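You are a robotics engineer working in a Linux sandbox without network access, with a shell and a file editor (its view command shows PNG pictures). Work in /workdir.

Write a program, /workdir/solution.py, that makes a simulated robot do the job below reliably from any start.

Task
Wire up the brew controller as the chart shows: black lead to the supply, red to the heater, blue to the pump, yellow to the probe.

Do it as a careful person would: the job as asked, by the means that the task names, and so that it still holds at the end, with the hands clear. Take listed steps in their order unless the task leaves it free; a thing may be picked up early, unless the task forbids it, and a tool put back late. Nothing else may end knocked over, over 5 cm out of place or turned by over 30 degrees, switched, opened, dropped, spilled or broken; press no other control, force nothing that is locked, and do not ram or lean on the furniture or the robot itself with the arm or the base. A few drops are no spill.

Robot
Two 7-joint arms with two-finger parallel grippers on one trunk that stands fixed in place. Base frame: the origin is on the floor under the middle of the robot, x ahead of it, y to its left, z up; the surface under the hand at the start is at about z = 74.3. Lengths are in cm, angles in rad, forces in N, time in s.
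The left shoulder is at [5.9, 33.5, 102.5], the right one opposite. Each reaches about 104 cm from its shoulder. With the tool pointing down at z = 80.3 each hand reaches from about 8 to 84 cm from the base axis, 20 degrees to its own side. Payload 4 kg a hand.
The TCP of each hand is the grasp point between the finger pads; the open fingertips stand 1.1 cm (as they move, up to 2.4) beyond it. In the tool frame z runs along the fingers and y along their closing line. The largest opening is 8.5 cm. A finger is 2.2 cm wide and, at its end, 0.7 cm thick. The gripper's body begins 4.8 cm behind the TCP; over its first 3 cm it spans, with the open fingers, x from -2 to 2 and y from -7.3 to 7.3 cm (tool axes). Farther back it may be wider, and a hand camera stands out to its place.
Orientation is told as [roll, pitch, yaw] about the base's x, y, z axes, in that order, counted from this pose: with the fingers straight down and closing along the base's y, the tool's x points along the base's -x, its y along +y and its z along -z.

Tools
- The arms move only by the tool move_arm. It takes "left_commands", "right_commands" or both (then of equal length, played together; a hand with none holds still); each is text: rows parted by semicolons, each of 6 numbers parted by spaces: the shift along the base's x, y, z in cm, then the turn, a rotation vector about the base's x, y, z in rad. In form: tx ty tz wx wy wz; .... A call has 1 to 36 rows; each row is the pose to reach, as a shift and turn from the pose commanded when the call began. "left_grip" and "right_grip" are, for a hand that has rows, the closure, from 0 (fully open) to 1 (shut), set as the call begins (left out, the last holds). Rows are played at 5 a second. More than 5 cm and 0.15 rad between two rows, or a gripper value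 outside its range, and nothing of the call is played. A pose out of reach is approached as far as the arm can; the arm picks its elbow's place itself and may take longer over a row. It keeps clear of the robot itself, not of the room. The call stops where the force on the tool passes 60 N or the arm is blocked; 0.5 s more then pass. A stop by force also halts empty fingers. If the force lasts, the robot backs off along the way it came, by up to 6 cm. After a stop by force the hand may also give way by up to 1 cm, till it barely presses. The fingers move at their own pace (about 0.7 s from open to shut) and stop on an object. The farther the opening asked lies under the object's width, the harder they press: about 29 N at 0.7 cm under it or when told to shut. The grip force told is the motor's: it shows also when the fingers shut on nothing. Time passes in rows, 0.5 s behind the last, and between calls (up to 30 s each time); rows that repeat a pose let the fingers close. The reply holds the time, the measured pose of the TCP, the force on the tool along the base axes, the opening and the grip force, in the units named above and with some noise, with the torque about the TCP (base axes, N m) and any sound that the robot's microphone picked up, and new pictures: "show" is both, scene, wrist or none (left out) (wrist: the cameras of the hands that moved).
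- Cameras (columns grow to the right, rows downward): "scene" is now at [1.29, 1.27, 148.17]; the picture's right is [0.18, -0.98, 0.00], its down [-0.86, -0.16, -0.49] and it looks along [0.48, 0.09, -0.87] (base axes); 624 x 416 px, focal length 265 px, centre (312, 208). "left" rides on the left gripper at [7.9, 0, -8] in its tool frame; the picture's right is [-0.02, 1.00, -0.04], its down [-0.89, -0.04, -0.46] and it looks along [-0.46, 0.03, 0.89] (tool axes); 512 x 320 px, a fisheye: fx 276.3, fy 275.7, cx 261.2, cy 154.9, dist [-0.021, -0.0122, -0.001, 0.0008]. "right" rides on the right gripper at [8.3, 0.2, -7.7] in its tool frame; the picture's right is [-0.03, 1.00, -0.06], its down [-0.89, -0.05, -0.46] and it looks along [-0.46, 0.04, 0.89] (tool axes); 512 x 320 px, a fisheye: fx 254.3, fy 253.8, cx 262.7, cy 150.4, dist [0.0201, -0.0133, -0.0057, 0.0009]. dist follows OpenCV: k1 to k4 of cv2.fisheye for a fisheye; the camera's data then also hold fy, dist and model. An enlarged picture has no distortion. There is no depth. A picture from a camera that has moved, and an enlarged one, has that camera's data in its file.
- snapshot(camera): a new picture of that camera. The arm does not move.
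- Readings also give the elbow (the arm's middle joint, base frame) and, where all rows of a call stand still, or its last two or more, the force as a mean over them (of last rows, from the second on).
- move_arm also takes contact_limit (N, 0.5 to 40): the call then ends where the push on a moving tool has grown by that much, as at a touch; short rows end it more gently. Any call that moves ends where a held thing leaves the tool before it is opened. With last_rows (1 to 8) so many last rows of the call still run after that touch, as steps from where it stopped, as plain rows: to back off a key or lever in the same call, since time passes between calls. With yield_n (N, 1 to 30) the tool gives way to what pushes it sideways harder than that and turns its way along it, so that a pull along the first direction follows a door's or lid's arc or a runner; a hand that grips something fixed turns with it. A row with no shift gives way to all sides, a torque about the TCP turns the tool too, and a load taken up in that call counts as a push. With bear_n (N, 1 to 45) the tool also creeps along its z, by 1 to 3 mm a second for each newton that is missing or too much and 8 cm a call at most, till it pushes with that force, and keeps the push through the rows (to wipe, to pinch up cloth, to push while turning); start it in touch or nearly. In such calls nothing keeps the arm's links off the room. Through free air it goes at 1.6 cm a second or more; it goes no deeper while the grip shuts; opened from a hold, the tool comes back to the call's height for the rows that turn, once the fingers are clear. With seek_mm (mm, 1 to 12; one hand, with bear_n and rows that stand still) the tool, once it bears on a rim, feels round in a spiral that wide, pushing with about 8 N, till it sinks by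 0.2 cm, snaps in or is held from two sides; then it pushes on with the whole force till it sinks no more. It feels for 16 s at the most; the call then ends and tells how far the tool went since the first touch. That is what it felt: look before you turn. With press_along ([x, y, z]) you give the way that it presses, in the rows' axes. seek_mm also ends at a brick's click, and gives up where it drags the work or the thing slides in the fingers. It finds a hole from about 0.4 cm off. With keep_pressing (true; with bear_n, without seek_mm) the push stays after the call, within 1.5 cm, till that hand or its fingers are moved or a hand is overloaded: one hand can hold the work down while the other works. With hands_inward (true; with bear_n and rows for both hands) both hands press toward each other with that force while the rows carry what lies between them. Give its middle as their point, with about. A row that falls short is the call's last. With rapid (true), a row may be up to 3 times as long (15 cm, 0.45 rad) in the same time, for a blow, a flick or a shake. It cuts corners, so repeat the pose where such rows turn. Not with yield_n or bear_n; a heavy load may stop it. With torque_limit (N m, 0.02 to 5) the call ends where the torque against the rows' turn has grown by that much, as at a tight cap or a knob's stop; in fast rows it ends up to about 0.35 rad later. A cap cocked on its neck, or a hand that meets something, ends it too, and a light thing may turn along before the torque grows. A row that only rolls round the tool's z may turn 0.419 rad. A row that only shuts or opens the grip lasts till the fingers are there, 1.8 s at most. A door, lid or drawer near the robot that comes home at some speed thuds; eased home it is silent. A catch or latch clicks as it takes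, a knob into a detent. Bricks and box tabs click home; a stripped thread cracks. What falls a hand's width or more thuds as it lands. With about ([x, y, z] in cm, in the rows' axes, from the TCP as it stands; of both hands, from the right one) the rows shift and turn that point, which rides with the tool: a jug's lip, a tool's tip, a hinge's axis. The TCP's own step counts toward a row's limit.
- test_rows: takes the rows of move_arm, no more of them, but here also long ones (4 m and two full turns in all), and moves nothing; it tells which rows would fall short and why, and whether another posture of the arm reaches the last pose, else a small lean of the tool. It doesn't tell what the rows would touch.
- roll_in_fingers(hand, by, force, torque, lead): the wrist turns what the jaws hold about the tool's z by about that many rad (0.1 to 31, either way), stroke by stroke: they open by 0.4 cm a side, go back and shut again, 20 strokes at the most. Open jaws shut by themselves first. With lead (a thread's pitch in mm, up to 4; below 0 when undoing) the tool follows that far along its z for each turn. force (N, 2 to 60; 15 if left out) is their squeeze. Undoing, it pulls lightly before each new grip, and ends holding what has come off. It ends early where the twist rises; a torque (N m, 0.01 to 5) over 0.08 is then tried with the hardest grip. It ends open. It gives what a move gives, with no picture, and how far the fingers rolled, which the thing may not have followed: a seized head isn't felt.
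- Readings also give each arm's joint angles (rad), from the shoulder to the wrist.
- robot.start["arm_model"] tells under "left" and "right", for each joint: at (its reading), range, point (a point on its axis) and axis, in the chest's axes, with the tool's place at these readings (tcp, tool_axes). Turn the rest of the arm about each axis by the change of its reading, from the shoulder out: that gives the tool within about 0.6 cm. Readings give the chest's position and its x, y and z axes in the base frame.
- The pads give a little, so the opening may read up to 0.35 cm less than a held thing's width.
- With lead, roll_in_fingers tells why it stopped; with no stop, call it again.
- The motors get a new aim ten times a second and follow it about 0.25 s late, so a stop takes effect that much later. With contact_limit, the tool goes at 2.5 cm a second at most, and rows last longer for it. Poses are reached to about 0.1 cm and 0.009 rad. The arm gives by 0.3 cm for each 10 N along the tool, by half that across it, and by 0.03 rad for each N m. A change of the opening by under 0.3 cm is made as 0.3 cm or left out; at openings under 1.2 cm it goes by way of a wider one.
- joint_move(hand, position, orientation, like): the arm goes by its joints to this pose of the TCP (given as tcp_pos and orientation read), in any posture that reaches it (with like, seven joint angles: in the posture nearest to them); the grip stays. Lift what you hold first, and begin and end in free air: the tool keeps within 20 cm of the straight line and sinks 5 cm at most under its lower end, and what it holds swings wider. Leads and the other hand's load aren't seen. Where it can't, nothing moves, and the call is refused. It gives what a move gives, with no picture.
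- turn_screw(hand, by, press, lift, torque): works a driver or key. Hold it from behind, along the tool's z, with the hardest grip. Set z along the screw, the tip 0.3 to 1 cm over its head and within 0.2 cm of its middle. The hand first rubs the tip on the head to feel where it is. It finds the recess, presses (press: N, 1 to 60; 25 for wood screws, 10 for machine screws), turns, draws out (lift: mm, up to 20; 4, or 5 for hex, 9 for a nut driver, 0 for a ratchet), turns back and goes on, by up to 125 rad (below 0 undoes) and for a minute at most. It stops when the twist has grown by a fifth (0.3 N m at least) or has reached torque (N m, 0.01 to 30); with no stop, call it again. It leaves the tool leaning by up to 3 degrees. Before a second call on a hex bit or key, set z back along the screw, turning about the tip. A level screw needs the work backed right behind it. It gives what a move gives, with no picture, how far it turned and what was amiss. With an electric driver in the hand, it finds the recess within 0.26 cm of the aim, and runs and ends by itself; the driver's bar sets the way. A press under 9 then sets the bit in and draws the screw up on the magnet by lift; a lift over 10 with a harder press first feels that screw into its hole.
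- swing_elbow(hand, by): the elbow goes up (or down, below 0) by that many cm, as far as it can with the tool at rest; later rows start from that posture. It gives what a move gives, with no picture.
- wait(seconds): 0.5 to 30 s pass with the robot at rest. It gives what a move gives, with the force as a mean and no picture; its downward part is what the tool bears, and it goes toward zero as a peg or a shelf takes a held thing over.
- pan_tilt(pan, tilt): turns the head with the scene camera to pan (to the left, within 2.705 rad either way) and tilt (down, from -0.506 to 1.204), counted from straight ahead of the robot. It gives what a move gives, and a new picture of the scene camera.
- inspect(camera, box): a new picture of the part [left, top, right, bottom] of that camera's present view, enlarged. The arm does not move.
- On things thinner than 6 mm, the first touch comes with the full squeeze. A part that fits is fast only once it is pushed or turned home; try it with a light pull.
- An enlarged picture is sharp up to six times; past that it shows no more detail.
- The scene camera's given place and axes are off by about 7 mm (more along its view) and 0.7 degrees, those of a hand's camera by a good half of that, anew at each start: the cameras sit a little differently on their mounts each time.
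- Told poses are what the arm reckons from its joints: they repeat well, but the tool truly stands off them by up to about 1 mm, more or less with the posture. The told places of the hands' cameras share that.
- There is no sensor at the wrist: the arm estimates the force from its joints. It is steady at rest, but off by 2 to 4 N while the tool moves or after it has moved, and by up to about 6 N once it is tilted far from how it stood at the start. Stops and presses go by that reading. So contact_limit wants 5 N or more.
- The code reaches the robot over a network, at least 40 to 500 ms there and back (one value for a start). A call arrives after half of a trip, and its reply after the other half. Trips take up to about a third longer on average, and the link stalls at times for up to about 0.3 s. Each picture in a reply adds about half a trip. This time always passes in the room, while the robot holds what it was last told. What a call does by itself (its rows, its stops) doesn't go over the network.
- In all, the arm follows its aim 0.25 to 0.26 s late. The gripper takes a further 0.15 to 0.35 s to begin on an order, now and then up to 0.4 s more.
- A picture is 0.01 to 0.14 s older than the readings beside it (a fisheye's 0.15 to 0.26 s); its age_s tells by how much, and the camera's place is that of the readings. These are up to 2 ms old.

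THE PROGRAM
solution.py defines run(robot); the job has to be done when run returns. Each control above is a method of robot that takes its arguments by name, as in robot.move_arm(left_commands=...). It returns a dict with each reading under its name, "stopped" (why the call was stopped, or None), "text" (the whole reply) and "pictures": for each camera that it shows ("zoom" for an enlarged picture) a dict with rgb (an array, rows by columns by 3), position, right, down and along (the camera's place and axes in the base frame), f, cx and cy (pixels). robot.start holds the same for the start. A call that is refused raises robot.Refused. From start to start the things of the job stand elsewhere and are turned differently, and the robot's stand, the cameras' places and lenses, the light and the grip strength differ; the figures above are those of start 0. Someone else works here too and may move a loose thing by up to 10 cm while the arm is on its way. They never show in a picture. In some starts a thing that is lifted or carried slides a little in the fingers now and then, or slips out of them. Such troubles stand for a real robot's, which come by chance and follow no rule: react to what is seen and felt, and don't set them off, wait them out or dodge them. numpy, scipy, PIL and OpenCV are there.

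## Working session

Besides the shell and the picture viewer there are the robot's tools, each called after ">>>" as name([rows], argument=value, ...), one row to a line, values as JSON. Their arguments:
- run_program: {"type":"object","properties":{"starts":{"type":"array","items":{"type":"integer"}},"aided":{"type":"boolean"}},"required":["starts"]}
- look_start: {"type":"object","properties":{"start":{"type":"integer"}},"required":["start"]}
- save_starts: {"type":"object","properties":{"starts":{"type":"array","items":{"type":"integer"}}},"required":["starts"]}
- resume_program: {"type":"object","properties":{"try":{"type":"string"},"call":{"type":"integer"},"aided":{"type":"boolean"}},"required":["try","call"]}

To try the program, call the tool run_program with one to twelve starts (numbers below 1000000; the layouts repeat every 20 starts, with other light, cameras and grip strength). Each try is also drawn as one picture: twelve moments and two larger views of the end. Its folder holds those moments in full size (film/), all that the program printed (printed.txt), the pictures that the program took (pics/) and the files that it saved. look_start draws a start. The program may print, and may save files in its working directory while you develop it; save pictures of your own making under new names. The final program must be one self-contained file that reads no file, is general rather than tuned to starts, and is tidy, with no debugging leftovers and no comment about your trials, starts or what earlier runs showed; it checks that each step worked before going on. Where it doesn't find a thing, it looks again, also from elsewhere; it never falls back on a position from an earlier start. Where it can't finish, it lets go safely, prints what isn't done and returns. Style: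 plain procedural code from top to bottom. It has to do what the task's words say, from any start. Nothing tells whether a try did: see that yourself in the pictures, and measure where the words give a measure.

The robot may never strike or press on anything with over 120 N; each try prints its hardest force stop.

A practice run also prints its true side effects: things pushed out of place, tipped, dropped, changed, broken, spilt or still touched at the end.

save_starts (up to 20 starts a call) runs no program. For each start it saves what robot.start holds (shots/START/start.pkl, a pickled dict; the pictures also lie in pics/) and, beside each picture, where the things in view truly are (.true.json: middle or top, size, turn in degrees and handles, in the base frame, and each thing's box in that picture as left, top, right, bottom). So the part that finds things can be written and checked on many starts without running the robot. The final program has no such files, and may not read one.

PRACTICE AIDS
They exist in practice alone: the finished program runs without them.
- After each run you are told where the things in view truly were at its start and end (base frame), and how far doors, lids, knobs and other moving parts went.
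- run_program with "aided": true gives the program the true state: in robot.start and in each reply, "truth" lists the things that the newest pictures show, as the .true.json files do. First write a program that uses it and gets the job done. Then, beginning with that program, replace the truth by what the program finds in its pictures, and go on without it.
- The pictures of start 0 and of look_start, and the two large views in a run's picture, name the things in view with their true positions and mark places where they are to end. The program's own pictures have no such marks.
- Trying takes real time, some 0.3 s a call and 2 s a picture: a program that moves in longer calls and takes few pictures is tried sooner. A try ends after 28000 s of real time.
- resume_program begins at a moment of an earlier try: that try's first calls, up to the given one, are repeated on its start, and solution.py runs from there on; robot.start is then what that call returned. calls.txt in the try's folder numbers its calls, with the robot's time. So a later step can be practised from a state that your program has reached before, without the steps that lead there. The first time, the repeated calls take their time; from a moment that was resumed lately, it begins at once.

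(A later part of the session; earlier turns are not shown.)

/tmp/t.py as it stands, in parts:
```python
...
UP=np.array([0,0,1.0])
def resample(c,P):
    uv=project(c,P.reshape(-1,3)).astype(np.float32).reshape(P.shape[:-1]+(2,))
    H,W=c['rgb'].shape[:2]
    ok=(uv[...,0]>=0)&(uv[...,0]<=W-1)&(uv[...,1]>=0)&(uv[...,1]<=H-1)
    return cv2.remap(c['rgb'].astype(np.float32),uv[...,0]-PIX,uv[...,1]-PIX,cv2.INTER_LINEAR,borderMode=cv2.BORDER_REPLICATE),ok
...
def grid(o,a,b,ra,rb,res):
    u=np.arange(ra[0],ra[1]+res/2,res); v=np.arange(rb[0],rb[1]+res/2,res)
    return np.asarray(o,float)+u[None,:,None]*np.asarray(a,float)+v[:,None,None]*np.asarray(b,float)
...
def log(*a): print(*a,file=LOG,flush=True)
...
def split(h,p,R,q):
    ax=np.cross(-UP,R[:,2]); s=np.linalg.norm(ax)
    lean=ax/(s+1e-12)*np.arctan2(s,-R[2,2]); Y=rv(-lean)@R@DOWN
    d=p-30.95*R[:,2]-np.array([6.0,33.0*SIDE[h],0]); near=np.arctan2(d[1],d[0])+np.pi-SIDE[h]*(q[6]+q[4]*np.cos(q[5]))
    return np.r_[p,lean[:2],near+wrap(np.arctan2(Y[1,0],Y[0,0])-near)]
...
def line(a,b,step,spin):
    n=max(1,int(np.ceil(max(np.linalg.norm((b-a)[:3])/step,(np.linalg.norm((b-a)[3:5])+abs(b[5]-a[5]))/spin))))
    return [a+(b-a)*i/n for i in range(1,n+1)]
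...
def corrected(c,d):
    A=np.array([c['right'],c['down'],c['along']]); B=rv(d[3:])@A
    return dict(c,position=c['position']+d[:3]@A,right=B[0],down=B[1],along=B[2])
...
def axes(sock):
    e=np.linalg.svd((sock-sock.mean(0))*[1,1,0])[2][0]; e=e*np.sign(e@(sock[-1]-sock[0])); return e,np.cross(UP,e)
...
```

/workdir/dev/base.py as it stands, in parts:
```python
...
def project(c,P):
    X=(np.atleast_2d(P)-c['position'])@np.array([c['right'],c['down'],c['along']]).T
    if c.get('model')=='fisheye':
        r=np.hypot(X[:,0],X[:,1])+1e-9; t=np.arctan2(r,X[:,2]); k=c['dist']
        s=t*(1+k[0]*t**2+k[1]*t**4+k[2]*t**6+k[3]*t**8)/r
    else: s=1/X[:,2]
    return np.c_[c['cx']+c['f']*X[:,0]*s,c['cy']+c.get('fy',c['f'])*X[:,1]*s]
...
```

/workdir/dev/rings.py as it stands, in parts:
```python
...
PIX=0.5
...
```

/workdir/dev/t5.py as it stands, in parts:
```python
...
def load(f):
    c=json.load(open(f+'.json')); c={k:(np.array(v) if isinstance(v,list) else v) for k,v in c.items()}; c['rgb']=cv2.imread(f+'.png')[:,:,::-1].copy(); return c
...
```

View /workdir/view/m.png

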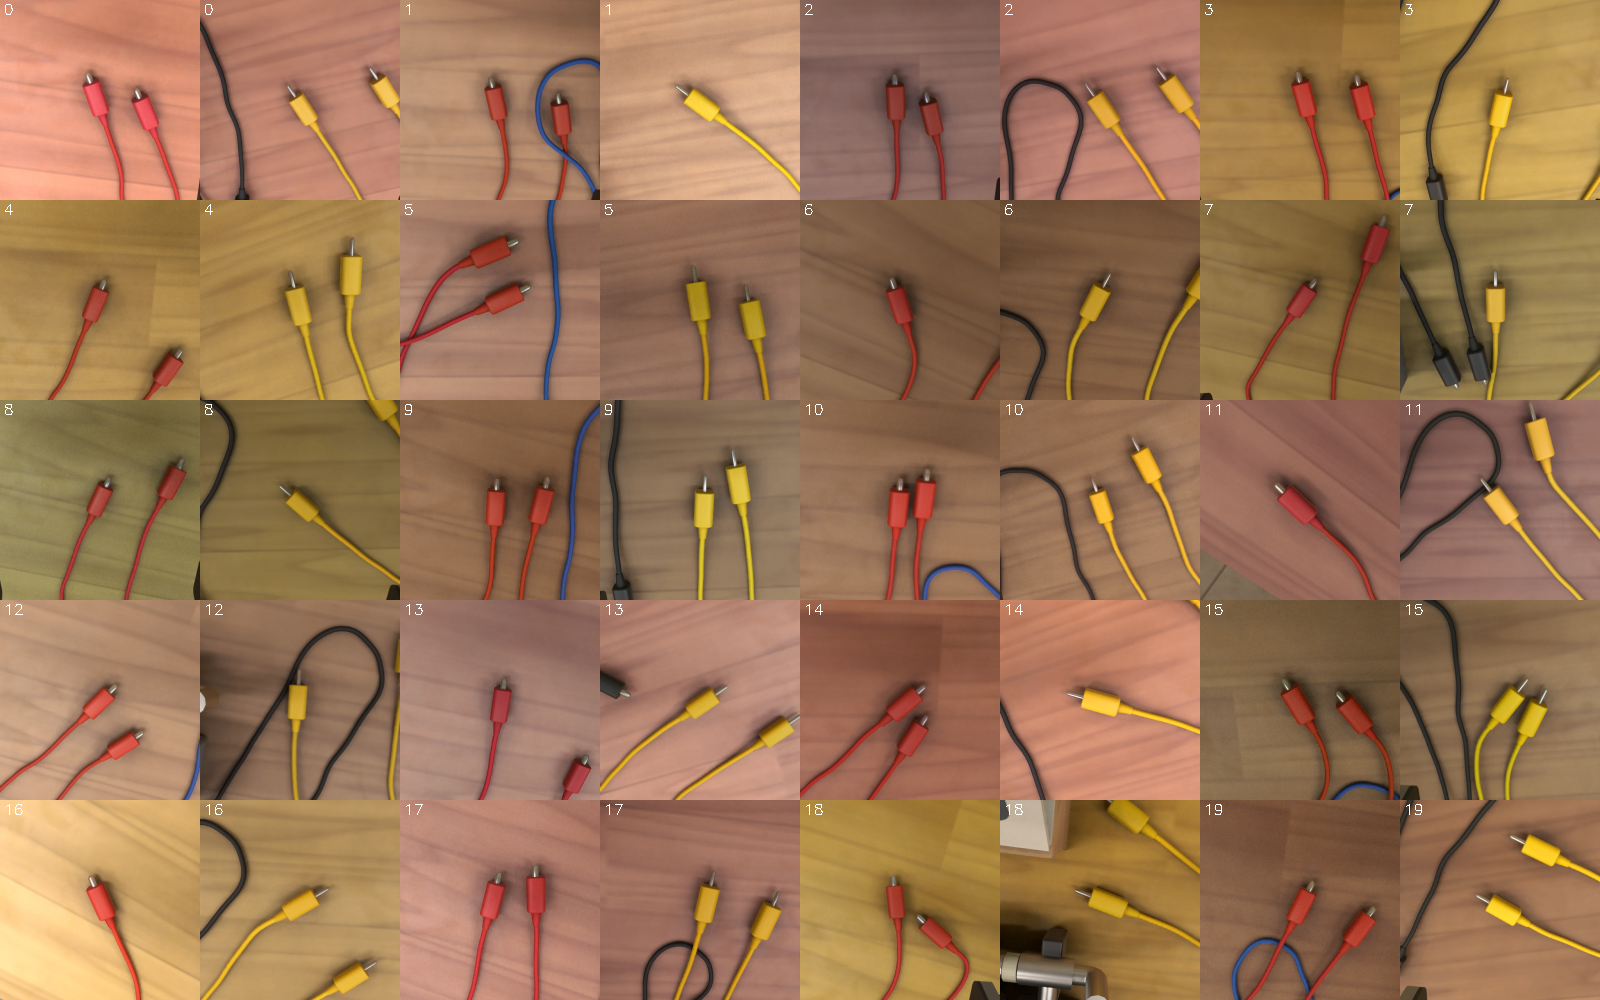

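```bash
cd /workdir && cat > dev/t9.py <<'EOF'
from PIL import Image
np.set_printoptions(suppress=True,linewidth=200,precision=2)
D=pickle.load(open('data/0.pkl','rb')); print([t for t in D['truth'] if 'plug' in t['name']][0]); print([ (c['rgb'].shape,round(c['f'])) for c in D['tiles']])
W=np.full((700,1400,3),255,np.uint8)
COL={'red':(255,0,0),'yellow':(220,180,0),'blue':(0,0,255),'black':(0,0,0),'bg':(0,180,0)}
def feat(c):
    l=np.log(c+8.0); return l[0]-l[1], l[1]-l[2], l.mean()
for L in range(20):
    D=pickle.load(open(f'data/{L}.pkl','rb'))
    for h,t,k,z in D['close']:
        c=corrected(z,D['cal'][h]); a=np.radians(t['yaw']-90); u=np.array([np.cos(a),np.sin(a),0]); v=np.cross(UP,u)
        im,ok=resample(c,grid(np.array(t['centre'])+0.7*UP,u,v,(-0.7,0.7),(-0.4,0.4),0.1)); fg=np.median(im.reshape(-1,3),0)
        im,ok=resample(c,grid(np.array(t['centre']),u,v,(-4,4),(-4,4),0.2)); bg=np.median(im.reshape(-1,3),0)
        f=feat(fg); b=feat(bg); col=COL[t['name'].split()[0]]
        for x,cc in ((f,col),(b,COL['bg'])): cv2.circle(W,(int(300+200*x[0]),int(450-200*x[1])),2,cc,-1)
        d=np.array(f)-b
        cv2.circle(W,(int(1050+200*d[0]),int(350-200*d[1])),2,col,-1)
        if col==(0,0,0): print(L,fg,bg,end=' | ') if L<8 else None
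for x,y in ((300,450),(1050,350)):
    cv2.line(W,(x-300,y),(x+300,y),(150,150,150)); cv2.line(W,(x,0),(x,700),(150,150,150))
    for i in (-1,-.5,.5,1): cv2.line(W,(int(x+200*i),y-5),(int(x+200*i),y+5),(0,0,0)); cv2.line(W,(x-5,int(y+200*i)),(x+5,int(y+200*i)),(0,0,0))
Image.fromarray(W).save('view/m.png')
EOF
./rt dev/t9.py
```

```text
{'name': 'black plug', 'centre': [60.2, -20.9, 75.1], 'size': [1.6, 1.6, 5.0], 'yaw': -69.0, 'tilt': 90, 'foot_top_z': [74.3, 75.9]}
[((416, 624, 3), 668), ((416, 624, 3), 771), ((416, 624, 3), 882)]
0 [77.29 73.61 74.53] [171.   118.6   99.97] | 0 [76.44 73.   74.12] [166.09 114.89  96.97] | 1 [73.5  71.56 67.44] [196.46 153.77 121.  ] | 1 [71.81 69.65 66.  ] [182.63 144.12 114.09] | 2 [72.75 60.95 64.  ] [181.41 123.88 109.81] | 3 [86.98 80.52 74.92] [195.14 157.72  86.22] | 3 [80.05 74.   69.06] [189.24 153.19  80.73] | 4 [64.68 61.69 58.44] [184.5  147.78  84.81] | 4 [67.89 64.63 61.25] [192.14 154.19  89.05] | 5 [48.81 47.66 44.09] [112.04  95.19  81.38] | 5 [59.98 59.03 55.12] [149.   111.78  93.05] | 6 [63.06 59.85 57.14] [136.4  100.62  69.97] | 6 [62.19 59.19 56.65] [133.01  97.72  68.  ] | 7 [60.66 61.07 59.73] [89.91 76.98 57.  ] | 
```

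View /workdir/view/m.png

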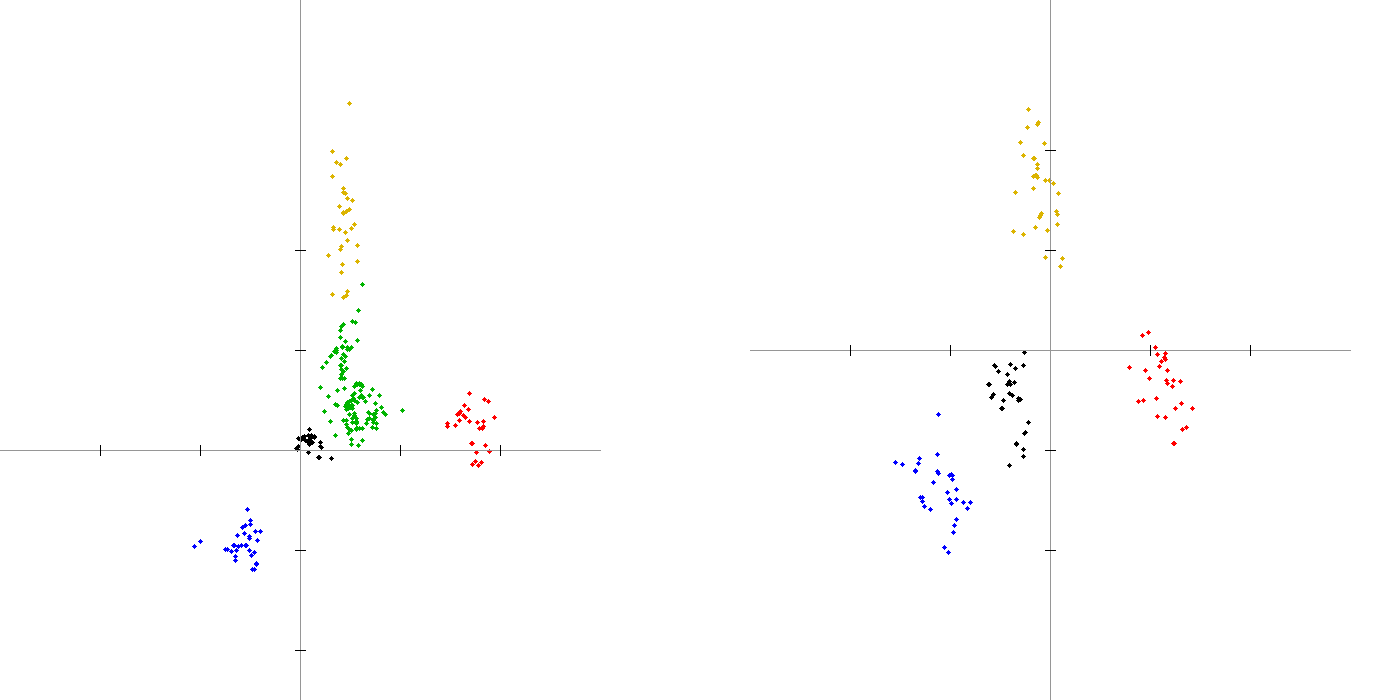

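```bash
cd /workdir && cat > dev/plugs.py <<'EOF'
HALF=np.array([1.425,0.775,0.775])
RNG=np.random.default_rng(0)
def ramp(x,lo,hi): return np.clip((x-lo)/(hi-lo),0,1)
def table_colour(c,P):
    im,ok=resample(c,P)
    return np.median(im[ok],0) if ok.any() else np.median(c['rgb'].reshape(-1,3),0)
def tints(c,table):
    l=np.log(cv2.GaussianBlur(c['rgb'].astype(np.float32),(0,0),0.8)+8); d=l-np.log(table+8).astype(np.float32)
    red=ramp(d[...,0]-d[...,1],0.12,0.36)
    yellow=ramp(d[...,1]-d[...,2],0.12,0.36)*(1-red)*ramp(d[...,1],-0.7,-0.4)
    blue=ramp(l[...,2]-l[...,0],0.1,0.45)
    warm=np.log((table[0]+8)/(table[2]+8))
    grey=ramp(l[...,0]-l[...,2],0.7*warm+0.15,0.4*warm+0.08)
    black=ramp(-d[...,0]+np.minimum(d[...,2]-d[...,0],0.3),0.45,0.85)*grey*(1-ramp(l[...,2]-l[...,0],0.15,0.35))*(1-red)
    return {'black':black,'red':red,'blue':blue,'yellow':yellow}
def lookup(c,m,P):
    uv=(project(c,P.reshape(-1,3))-PIX).astype(np.float32).reshape(len(P),-1,2)
    return cv2.remap(m.astype(np.float32),uv[...,0],uv[...,1],cv2.INTER_LINEAR,borderValue=0).reshape(P.shape[:-1])
def frames(X): return Rot.from_euler('ZYX',X[:,3:6]).as_matrix()
def box_edges():
    out=[]
    for i in range(3):
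        for a in (-1,1):
            for b in (-1,1):
                for t in ((-0.8,-0.48,-0.16,0.16,0.48,0.8) if i==0 else (-0.75,0.0,0.75)):
                    s=np.roll([0,a,b],i); d=np.roll([1,0,0],i); out.append((s,d,(s+t*d)*(HALF-0.12)))
    return [np.array(v,float) for v in zip(*out)]
EDGE_SIDE,EDGE_DIR,EDGE_AT=box_edges()
def outline(X,eye,band):
    R=frames(X); eye=np.einsum('nji,nj->ni',R,eye-X[:,:3]); ray=eye[:,None]-EDGE_AT; ray/=np.linalg.norm(ray,axis=2,keepdims=True)
    rim=(ray*EDGE_SIDE>0).sum(2)==1
    out=np.cross(EDGE_DIR,ray); size=np.linalg.norm(out,axis=2); out*=(np.sign((out*EDGE_SIDE).sum(2))/(size+1e-9))[...,None]
    world=lambda P: X[:,None,:3]+P@R.transpose(0,2,1)
    side=np.cross([1,0,0],eye); side/=np.linalg.norm(side,axis=1,keepdims=True)
    tail=np.array([[-2.0,0,0],[-2.4,0,0],[-2.8,0,0]]); flank=side[:,None]*0.65
    return world(EDGE_AT+out*(0.12-band)),world(EDGE_AT+out*(0.12+band)),rim*size,world(tail),world(tail+flank),world(tail-flank),world(-tail)
def plug_score(X,views,band):
    total=0
    for c,m in views:
        inner,outer,w,tail,left,right,nose=outline(X,c['position'],band); at=lambda P: lookup(c,m,P)
        edge=((at(inner)-at(outer))*w).sum(1)/w.sum(1)
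        total=total+0.75*edge+0.25*(at(tail)-0.5*at(left)-0.5*at(right)).mean(1)-0.1*at(nose).mean(1)
    return total/len(views)
def climb(score,x,spread,rounds=7,count=160):
    spread=np.array(spread,float)
    for _ in range(rounds):
        X=x+RNG.normal(size=(count,len(x)))*spread; X[0]=x
        top=X[np.argsort(-score(X))[:count//8]]
        x=top.mean(0); spread=0.35*spread+0.75*top.std(0)
    return x
def find_plugs(c,m,P,floor):
    res=np.linalg.norm(P[0,1]-P[0,0]); k=int(0.6/res); disc=np.hypot(*np.mgrid[-k:k+1,-k:k+1])*res<=0.6
    fill=cv2.filter2D(lookup(c,m,P),-1,(disc/disc.sum()).astype(np.float32))
    near=cv2.GaussianBlur(fill,(0,0),0.4/res)-0.7*cv2.GaussianBlur(fill,(0,0),1.8/res)
    peak=(near==ndi.maximum_filter(near,int(1.2/res)))&(fill>0.5)&(near>0.15)
    starts=np.array([[a,b,0,t,0,0] for a in (-0.7,-0.35,0,0.35,0.7) for b in (-0.7,-0.35,0,0.35,0.7) for t in np.arange(24)*np.pi/12])
    found=[]
    for p in P[peak][np.argsort(-near[peak])[:14]]:
        X=starts+np.r_[p,0,0,0]; s=plug_score(X,[(c,m)],0.35)
        if s.max()<0.7*floor: continue
        x=climb(lambda X:plug_score(X,[(c,m)],0.25),X[s.argmax()],[0.2,0.2,0,0.15,0,0],5,96)
        found.append((plug_score(x[None],[(c,m)],0.25)[0],x))
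    return distinct([f for f in found if f[0]>floor])
def distinct(found):
    keep=[]
    for f in sorted(found,key=lambda f:-f[0]):
        if all(np.linalg.norm((f[1]-k[1])[:3])>1.4 for k in keep): keep.append(f)
    return keep
EOF
echo "dev/base.py dev/kin.py dev/rings.py dev/motion.py dev/plugs.py" > dev/LIB
cat > dev/t10.py <<'EOF'
np.set_printoptions(suppress=True,linewidth=200,precision=2)
def tpose(t):
    a=np.radians(t['yaw']-90); u=np.array([np.cos(a),np.sin(a),0]); return np.array(t['centre']),u
E=[]
for L in range(20):
    D=pickle.load(open(f'data/{L}.pkl','rb')); t0=time.time(); line_=[]
    for h,t,k,z in D['close']:
        c=corrected(z,D['cal'][h]); col=t['name'].split()[0]; p=np.array(t['centre']); p[2]=D['table']+0.78
        P=grid(p,[0,-1,0],[-1,0,0],(-7,7),(-7,7),0.15)
        m=tints(c,table_colour(c,P))[col]
        F=find_plugs(c,m,P,0.3)
        T=[x for x in D['truth'] if x['name']==t['name']]
        hit=False
        for s,x in F:
            tt=min(T,key=lambda t:np.linalg.norm(np.array(t['centre'])-x[:3])); q,u=tpose(tt); v=np.array([np.cos(x[3]),np.sin(x[3]),0])
            u=u*np.sign(u@v); d=x[:3]-q-u*(-0.075 if col=='yellow' else 0.125); da=np.arcsin(np.cross(u,v)[2])
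            if np.linalg.norm(d[:2])>1: line_.append(f'FALSE {col} {s:.2f}'); continue
            if tt is t or tt==t:
                hit=True; E.append((s,d@u,d@np.cross(UP,u),da))
                if s<0.6 or abs(E[-1][1])>0.2 or abs(E[-1][2])>0.15 or abs(da)>0.06: line_.append(f'{col} {np.array(E[-1])} tilt {t["tilt"]}')
        if not hit: line_.append('MISS '+col)
    print(L,round(time.time()-t0,1),line_)
E=np.array(E); print(len(E),E.mean(0),E.std(0))
EOF
./rt dev/t10.py
```

```text
0 0.4 ['FALSE red 0.50', 'FALSE red 0.54', 'FALSE red 0.52', 'FALSE red 0.50', 'FALSE red 0.37', 'FALSE blue 0.37', 'FALSE blue 0.49', 'FALSE black 0.39', 'yellow [ 0.96 -0.11 -0.04  0.07] tilt 90', 'FALSE yellow 0.57', 'FALSE yellow 0.54', 'yellow [ 0.96 -0.07 -0.02  0.09] tilt 90', 'FALSE yellow 0.53', 'FALSE yellow 0.52', 'FALSE yellow 0.50']
1 0.5 ['FALSE red 0.42', 'red [ 0.96 -0.16  0.05  0.08] tilt 90', 'FALSE red 0.54', 'FALSE red 0.41', 'black [ 0.95 -0.05  0.17 -0.01] tilt 90', 'FALSE black 0.51', 'FALSE black 0.34', 'FALSE black 0.53', 'FALSE black 0.37', 'yellow [ 0.96 -0.1  -0.04  0.06] tilt 90', 'FALSE yellow 0.55', 'FALSE yellow 0.52', 'yellow [ 0.96 -0.2  -0.01  0.06] tilt 90', 'FALSE yellow 0.56']
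2 0.3 ['red [ 0.96 -0.26  0.12 -0.09] tilt 90', 'FALSE red 0.54', 'FALSE red 0.54', 'FALSE red 0.53', 'blue [ 0.96  0.24 -0.05 -0.03] tilt 90', 'FALSE blue 0.56', 'blue [ 0.96  0.05 -0.26  0.03] tilt 90', 'black [ 0.95  0.27  0.01 -0.  ] tilt 90', 'FALSE yellow 0.53', 'yellow [ 0.96 -0.18  0.05  0.07] tilt 90', 'FALSE yellow 0.56', 'FALSE yellow 0.54', 'FALSE yellow 0.47']
3 0.3 ['red [ 0.96 -0.04  0.03  0.07] tilt 90', 'FALSE red 0.54', 'FALSE red 0.52', 'FALSE blue 0.47', 'FALSE blue 0.41', 'black [0.96 0.24 0.13 0.  ] tilt 90', 'FALSE black 0.47', 'black [0.96 0.23 0.06 0.01] tilt 90', 'FALSE black 0.34', 'yellow [ 0.96 -0.21 -0.1  -0.04] tilt 90', 'FALSE yellow 0.54', 'yellow [ 0.96 -0.3  -0.07  0.04] tilt 90', 'FALSE yellow 0.51']
4 0.3 ['red [ 0.96 -0.19 -0.08 -0.06] tilt 90', 'red [ 0.96 -0.18 -0.05 -0.06] tilt 90', 'FALSE red 0.53', 'blue [ 0.96  0.15 -0.15  0.01] tilt 90', 'FALSE blue 0.46', 'FALSE black 0.53', 'FALSE black 0.30', 'black [ 0.96  0.23 -0.01  0.03] tilt 90', 'FALSE black 0.44', 'FALSE black 0.34', 'yellow [ 0.96 -0.24  0.04  0.07] tilt 90', 'FALSE yellow 0.55', 'FALSE yellow 0.54', 'FALSE yellow 0.51']
5 0.2 ['FALSE red 0.63', 'FALSE blue 0.46', 'black [ 0.9   0.1  -0.22  0.02] tilt 90', 'FALSE black 0.44', 'yellow [0.96 0.03 0.24 0.06] tilt 90', 'FALSE yellow 0.55', 'FALSE yellow 0.52']
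6 0.3 ['red [ 0.96 -0.07  0.01  0.06] tilt 90', 'FALSE red 0.55', 'red [ 0.96 -0.05 -0.08 -0.06] tilt 90', 'FALSE red 0.54', 'FALSE red 0.52', 'FALSE black 0.37', 'black [ 0.94  0.2  -0.01  0.02] tilt 90', 'FALSE black 0.53', 'FALSE black 0.36', 'yellow [ 0.96 -0.23 -0.06 -0.05] tilt 90', 'FALSE yellow 0.55', 'FALSE yellow 0.52', 'FALSE yellow 0.52', 'FALSE yellow 0.47', 'yellow [ 0.96 -0.2  -0.13 -0.07] tilt 90', 'FALSE yellow 0.54', 'FALSE yellow 0.52']
7 0.3 ['red [ 0.96 -0.08 -0.06 -0.09] tilt 90', 'FALSE red 0.50', 'FALSE red 0.49', 'FALSE red 0.44', 'red [ 0.96 -0.06 -0.09 -0.07] tilt 90', 'FALSE red 0.54', 'FALSE blue 0.57', 'FALSE blue 0.42', 'FALSE blue 0.38', 'black [ 0.94  0.22 -0.11  0.03] tilt 90', 'FALSE black 0.48', 'yellow [ 0.96 -0.31  0.02  0.01] tilt 90', 'yellow [ 0.96 -0.23 -0.07 -0.05] tilt 90', 'FALSE yellow 0.54', 'FALSE yellow 0.52']
8 0.4 ['FALSE red 0.55', 'FALSE red 0.49', 'FALSE red 0.45', 'FALSE red 0.54', 'blue [ 0.96  0.2  -0.02  0.03] tilt 90', 'black [ 0.88  0.21  0.12 -0.02] tilt 90', 'FALSE black 0.47', 'black [ 0.89  0.21  0.03 -0.02] tilt 90', 'FALSE black 0.52', 'FALSE black 0.32', 'yellow [ 0.94 -0.18  0.1   0.08] tilt 90', 'FALSE yellow 0.51', 'FALSE yellow 0.48', 'yellow [ 0.95 -0.14  0.07  0.08] tilt 90', 'FALSE yellow 0.52', 'FALSE yellow 0.51']
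9 0.3 ['red [ 0.96 -0.07  0.03  0.07] tilt 90', 'FALSE red 0.58', 'FALSE red 0.52', 'FALSE black 0.58', 'FALSE black 0.47', 'FALSE black 0.57', 'FALSE black 0.53', 'yellow [ 0.96 -0.21 -0.05 -0.04] tilt 90', 'FALSE yellow 0.57', 'FALSE yellow 0.52']
10 0.3 ['FALSE red 0.55', 'FALSE red 0.54', 'FALSE blue 0.39', 'FALSE black 0.40', 'yellow [ 0.96 -0.12  0.07  0.06] tilt 90', 'FALSE yellow 0.54', 'FALSE yellow 0.52']
11 0.3 ['FALSE red 0.49', 'blue [ 0.96  0.23 -0.03  0.07] tilt 90', 'black [0.63 0.2  0.24 0.  ] tilt 90', 'FALSE yellow 0.54', 'FALSE yellow 0.53', 'FALSE yellow 0.52', 'yellow [ 0.96 -0.16  0.05  0.07] tilt 90', 'FALSE yellow 0.53', 'FALSE yellow 0.51']
12 0.3 ['red [ 0.96 -0.16 -0.07 -0.07] tilt 90', 'FALSE red 0.43', 'FALSE red 0.42', 'blue [ 0.96  0.22  0.06 -0.06] tilt 90', 'black [ 0.86  0.07  0.19 -0.01] tilt 90', 'FALSE yellow 0.51', 'FALSE yellow 0.56', 'FALSE yellow 0.56']
13 0.3 ['red [ 0.96 -0.09 -0.06 -0.07] tilt 90', 'FALSE red 0.53', 'FALSE red 0.49', 'FALSE blue 0.53', 'FALSE black 0.41', 'FALSE black 0.36', 'FALSE yellow 0.48', 'FALSE yellow 0.47', 'FALSE yellow 0.48']
14 0.3 ['FALSE red 0.47', 'FALSE red 0.46', 'FALSE blue 0.45', 'FALSE blue 0.53', 'FALSE blue 0.51', 'FALSE black 0.48', 'FALSE black 0.47', 'FALSE yellow 0.49', 'yellow [ 0.96 -0.11  0.16  0.01] tilt 90', 'FALSE yellow 0.54', 'FALSE yellow 0.54']
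15 0.2 ['blue [0.96 0.3  0.02 0.02] tilt 90', 'black [0.75 0.29 0.12 0.01] tilt 90', 'FALSE black 0.50', 'yellow [ 0.96  0.04 -0.2  -0.07] tilt 90', 'FALSE yellow 0.52', 'FALSE yellow 0.50', 'FALSE yellow 0.44']
16 0.3 ['FALSE red 0.56', 'FALSE red 0.50', 'FALSE red 0.48', 'FALSE blue 0.50', 'FALSE blue 0.48', 'FALSE blue 0.46', 'black [ 0.88 -0.1   0.19 -0.01] tilt 90', 'yellow [ 0.95 -0.05 -0.2  -0.06] tilt 90', 'FALSE yellow 0.55', 'FALSE yellow 0.53', 'FALSE yellow 0.54', 'FALSE yellow 0.43']
17 0.2 ['red [0.96 0.03 0.28 0.07] tilt 90', 'FALSE red 0.53', 'blue [ 0.96  0.01 -0.08  0.07] tilt 90', 'FALSE blue 0.42', 'black [ 0.92  0.22  0.24 -0.01] tilt 90', 'yellow [ 0.96 -0.29 -0.1  -0.08] tilt 89', 'FALSE yellow 0.55', 'FALSE yellow 0.50']
18 0.2 ['FALSE red 0.43', 'blue [ 0.92  0.06  0.17 -0.03] tilt 90', 'FALSE yellow 0.55', 'FALSE yellow 0.53', 'FALSE yellow 0.55', 'FALSE yellow 0.52']
19 0.4 ['red [ 0.96 -0.2   0.01 -0.06] tilt 89', 'FALSE red 0.53', 'FALSE red 0.46', 'FALSE blue 0.51', 'FALSE blue 0.50', 'FALSE black 0.37', 'FALSE black 0.36', 'FALSE yellow 0.51', 'FALSE yellow 0.46', 'FALSE yellow 0.53', 'FALSE yellow 0.46']
129 [ 0.94  0.01 -0.    0.01] [0.05 0.15 0.09 0.05]
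```

```bash
cd /workdir && cat > dev/t10.py <<'EOF'
np.set_printoptions(suppress=True,linewidth=200,precision=2)
def tpose(t):
    a=np.radians(t['yaw']-90); u=np.array([np.cos(a),np.sin(a),0]); return np.array(t['centre']),u
E=[]; HE=[]; fs=[]
for L in range(20):
    D=pickle.load(open(f'data/{L}.pkl','rb')); t0=time.time(); line_=[]; W=[]
    for h,t,k,z in D['close']:
        c=corrected(z,D['cal'][h]); col=t['name'].split()[0]; p=np.array(t['centre']); p[2]=D['table']+0.78
        P=grid(p,[0,-1,0],[-1,0,0],(-7,7),(-7,7),0.15)
        m=tints(c,table_colour(c,P))[col]
        s,x=min(find_plugs(c,m,P,0.55),key=lambda f:np.linalg.norm(f[1][:3]-p))
        x=climb(lambda X:plug_score(X,[(c,m)],0.1),x,[0.12,0.12,0,0.08,0,0])
        q,u=tpose(t); v=np.array([np.cos(x[3]),np.sin(x[3]),0])
        u=u*np.sign(u@v); d=x[:3]-q-u*(-0.075 if col=='yellow' else 0.125); da=np.arcsin(np.cross(u,v)[2])
        E.append((d[0],d[1],da)); W.append(d[:2])
    # head
    sock=D['sock']; e,n=axes(sock); o=sock.mean(0); o[2]=D['table']+0.78
    cs=[corrected(c,D['cal']['scene']) for c in D['tiles']]
    tb=table_colour(cs[1],grid(o,e,n,(-22,22),(-16,-3),0.5))
    M=[tints(c,tb) for c in cs]
    for col in ('black','red','blue','yellow'):
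        F=[]
        for c,m,a in zip(cs,M,(-43,0,43)): F+=find_plugs(c,m[col],grid(o+a*e,e,-n,(-26,26),(-30,30),0.2),0.4)
        F=distinct(F); T=[t for t in D['truth'] if t['name']==col+' plug']; used=set()
        for t in T:
            q,u=tpose(t); j=min(range(len(F)),key=lambda j:np.linalg.norm(F[j][1][:3]-q)); s,x=F[j]; d=x[:3]-q
            if np.linalg.norm(d)>1.5: line_.append('MISS '+col); continue
            used.add(j); v=np.array([np.cos(x[3]),np.sin(x[3]),0]); HE.append((s,d[0],d[1],np.arcsin(np.cross(u*np.sign(u@v),v)[2])))
            if s<0.7: line_.append(f'low {col} {s:.2f}')
        f=[F[j] for j in range(len(F)) if j not in used]
        if f and f[0][0]>0.6: line_.append(f'false {col} {f[0][0]:.2f} {np.round([(f[0][1][:3]-o)@e,(f[0][1][:3]-o)@n])}')
    print(L,round(time.time()-t0,1),np.mean(W,0),np.std(W,0),line_)
E=np.array(E); print(len(E),E.mean(0),E.std(0)); HE=np.array(HE); print(len(HE),HE.mean(0),HE.std(0),np.abs(HE).max(0))
EOF
./rt dev/t10.py
```

```text
0 1.5 [-0.02 -0.05] [0.04 0.04] []
1 1.4 [-0.06 -0.03] [0.06 0.05] ['false yellow 0.62 [-22.  24.]']
2 1.4 [-0.18  0.07] [0.03 0.08] ['low black 0.63', 'false black 0.61 [18. 15.]']
3 1.3 [-0.14 -0.01] [0.13 0.06] ['low black 0.65']
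4 1.3 [-0.14  0.  ] [0.04 0.05] ['low black 0.67']
5 1.3 [-0.08  0.02] [0.13 0.13] ['low black 0.45', 'low black 0.63', 'false red 0.64 [-52.  -5.]', 'false yellow 0.72 [-22.  24.]']
6 1.3 [-0.01 -0.  ] [0.09 0.04] ['low black 0.61']
7 1.3 [-0.01 -0.01] [0.09 0.06] ['low black 0.69', 'low black 0.70']
8 1.4 [-0.05  0.01] [0.06 0.04] ['low black 0.58', 'false black 0.66 [-17.   3.]', 'low blue 0.64', 'low blue 0.62']
9 1.4 [-0.05 -0.04] [0.04 0.06] []
10 1.5 [ 0.04 -0.01] [0.05 0.05] ['MISS black', 'MISS black', 'false black 0.78 [25. -6.]', 'MISS red', 'MISS red', 'false red 0.71 [-39.  10.]', 'MISS blue', 'MISS blue', 'false blue 0.91 [-24. -15.]', 'MISS yellow', 'MISS yellow', 'false yellow 0.94 [48. 11.]']
11 1.5 [-0.11 -0.09] [0.05 0.04] ['low black 0.64', 'low black 0.62']
12 1.3 [-0.07  0.  ] [0.1  0.05] ['low black 0.67']
13 1.5 [0.04 0.02] [0.07 0.03] ['low black 0.65', 'low black 0.63']
14 1.4 [-0.13  0.01] [0.08 0.08] ['low black 0.62', 'low black 0.60']
15 1.2 [-0.14 -0.13] [0.08 0.09] ['low black 0.58', 'low black 0.58']
16 1.4 [ 0.04 -0.08] [0.08 0.04] ['low black 0.64', 'low blue 0.65']
17 1.4 [-0.1   0.04] [0.17 0.16] []
18 1.4 [ 0.01 -0.05] [0.05 0.03] ['low blue 0.69', 'low yellow 0.45']
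19 1.5 [-0.06 -0.04] [0.07 0.06] []
129 [-0.06 -0.02  0.  ] [0.1  0.08 0.02]
152 [ 0.83  0.08 -0.    0.  ] [0.11 0.35 0.35 0.05] [0.96 1.26 1.13 0.36]
```

```bash
cd /workdir && cat > dev/t11.py <<'EOF'
from PIL import Image
rows=[]
for L in (2,5,8,15,16,18):
    D=pickle.load(open(f'data/{L}.pkl','rb'))
    sock=D['sock']; e,n=axes(sock); o=sock.mean(0); o[2]=D['table']+0.78
    cs=[corrected(c,D['cal']['scene']) for c in D['tiles']]
    tb=table_colour(cs[1],grid(o,e,n,(-22,22),(-16,-3),0.5)); ims=[]
    for t in D['truth']:
        if t['name'] in('black plug',) or (t['name']=='blue plug' and len(ims)<6):
            p=np.array(t['centre']); c=cs[int(np.clip(round((p-o)@e/43),-1,1))+1]; u,v=project(c,p)[0].astype(int)
            m=tints(c,tb)[t['name'].split()[0]]
            for im in (c['rgb'],np.dstack([m*255]*3).astype(np.uint8)):
                im=np.pad(im,((40,40),(40,40),(0,0))); ims.append(cv2.resize(im[v:v+80,u:u+80],(160,160),interpolation=cv2.INTER_CUBIC))
    rows.append(np.hstack(ims[:6]))
Image.fromarray(np.vstack(rows)).save('view/m.png')
EOF
./rt dev/t11.py
```

```text
(no output)
```

View /workdir/view/m.png

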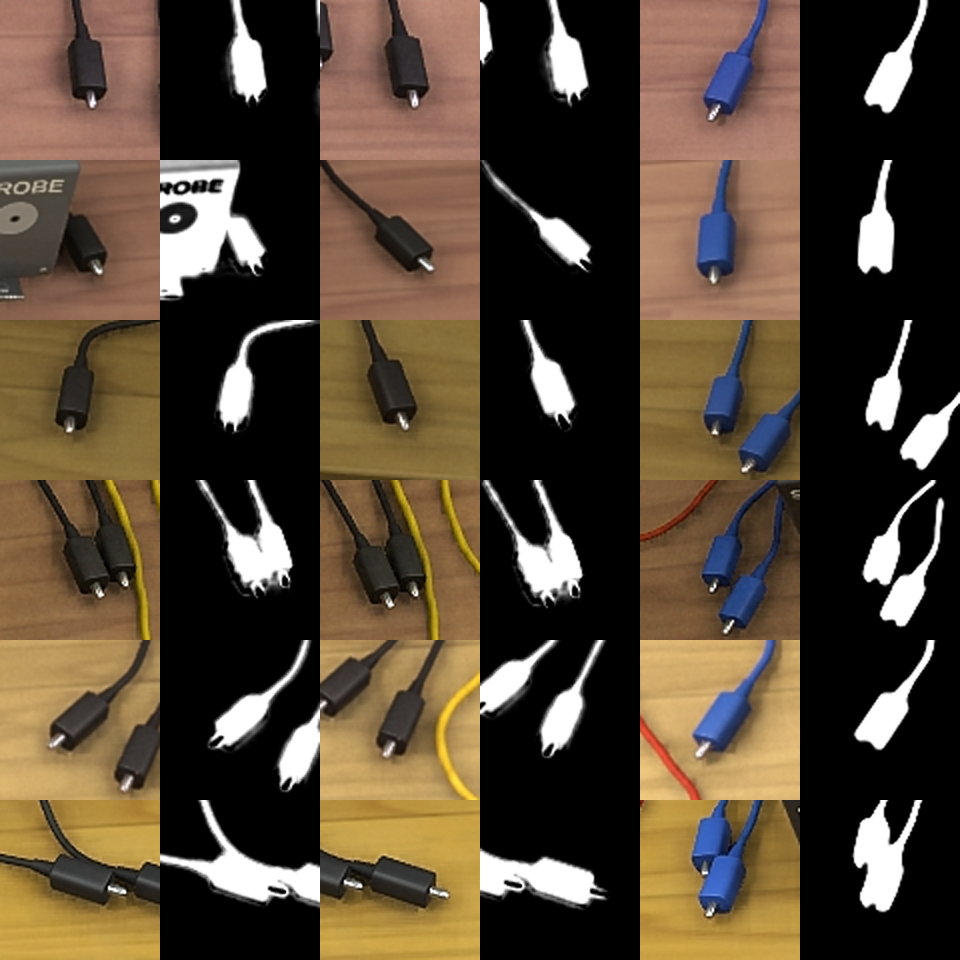

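```bash
cd /workdir && cat > dev/t11.py <<'EOF'
from PIL import Image
ims=[]
for L in (5,12,14,18,15,11):
    D=pickle.load(open(f'data/{L}.pkl','rb'))
    sock=D['sock']; e,n=axes(sock); o=sock.mean(0); o[2]=D['table']
    cs=[corrected(c,D['cal']['scene']) for c in D['tiles']]
    P=grid(o,e,-n,(-62,62),(-32,30),0.16); out=np.zeros(P.shape,np.uint8)
    for c in (cs[0],cs[2],cs[1]):
        im,ok=resample(c,P); out[ok]=im[ok]
    for a in range(-60,61,10):
        for b in range(-30,31,10): cv2.circle(out,(int((a+62)/0.16),int((32-b)/0.16)),1,(255,255,255),-1)
    cv2.putText(out,f'{L} o={np.round(o[:2])} yaw={np.arctan2(n[1],n[0]):.2f}',(3,16),0,0.6,(255,255,255),2); ims.append(out)
    if L==5: print([(t['name'],np.round([(np.array(t['centre'])-o)@v for v in (e,n,UP)],1).tolist(),t.get('size')) for t in D['truth'] if 'plug' not in t['name']])
Image.fromarray(np.vstack([np.hstack(ims[i:i+2]) for i in (0,2,4)])).save('view/m.png')
EOF
./rt dev/t11.py
```

```text
[('black lead', [30.7, 15.5, 0.3], None), ('red lead', [-52.1, -6.0, 0.4], None), ('blue lead', [-34.1, 1.4, 0.4], None), ('yellow lead', [47.8, 2.6, 0.4], None)]
```

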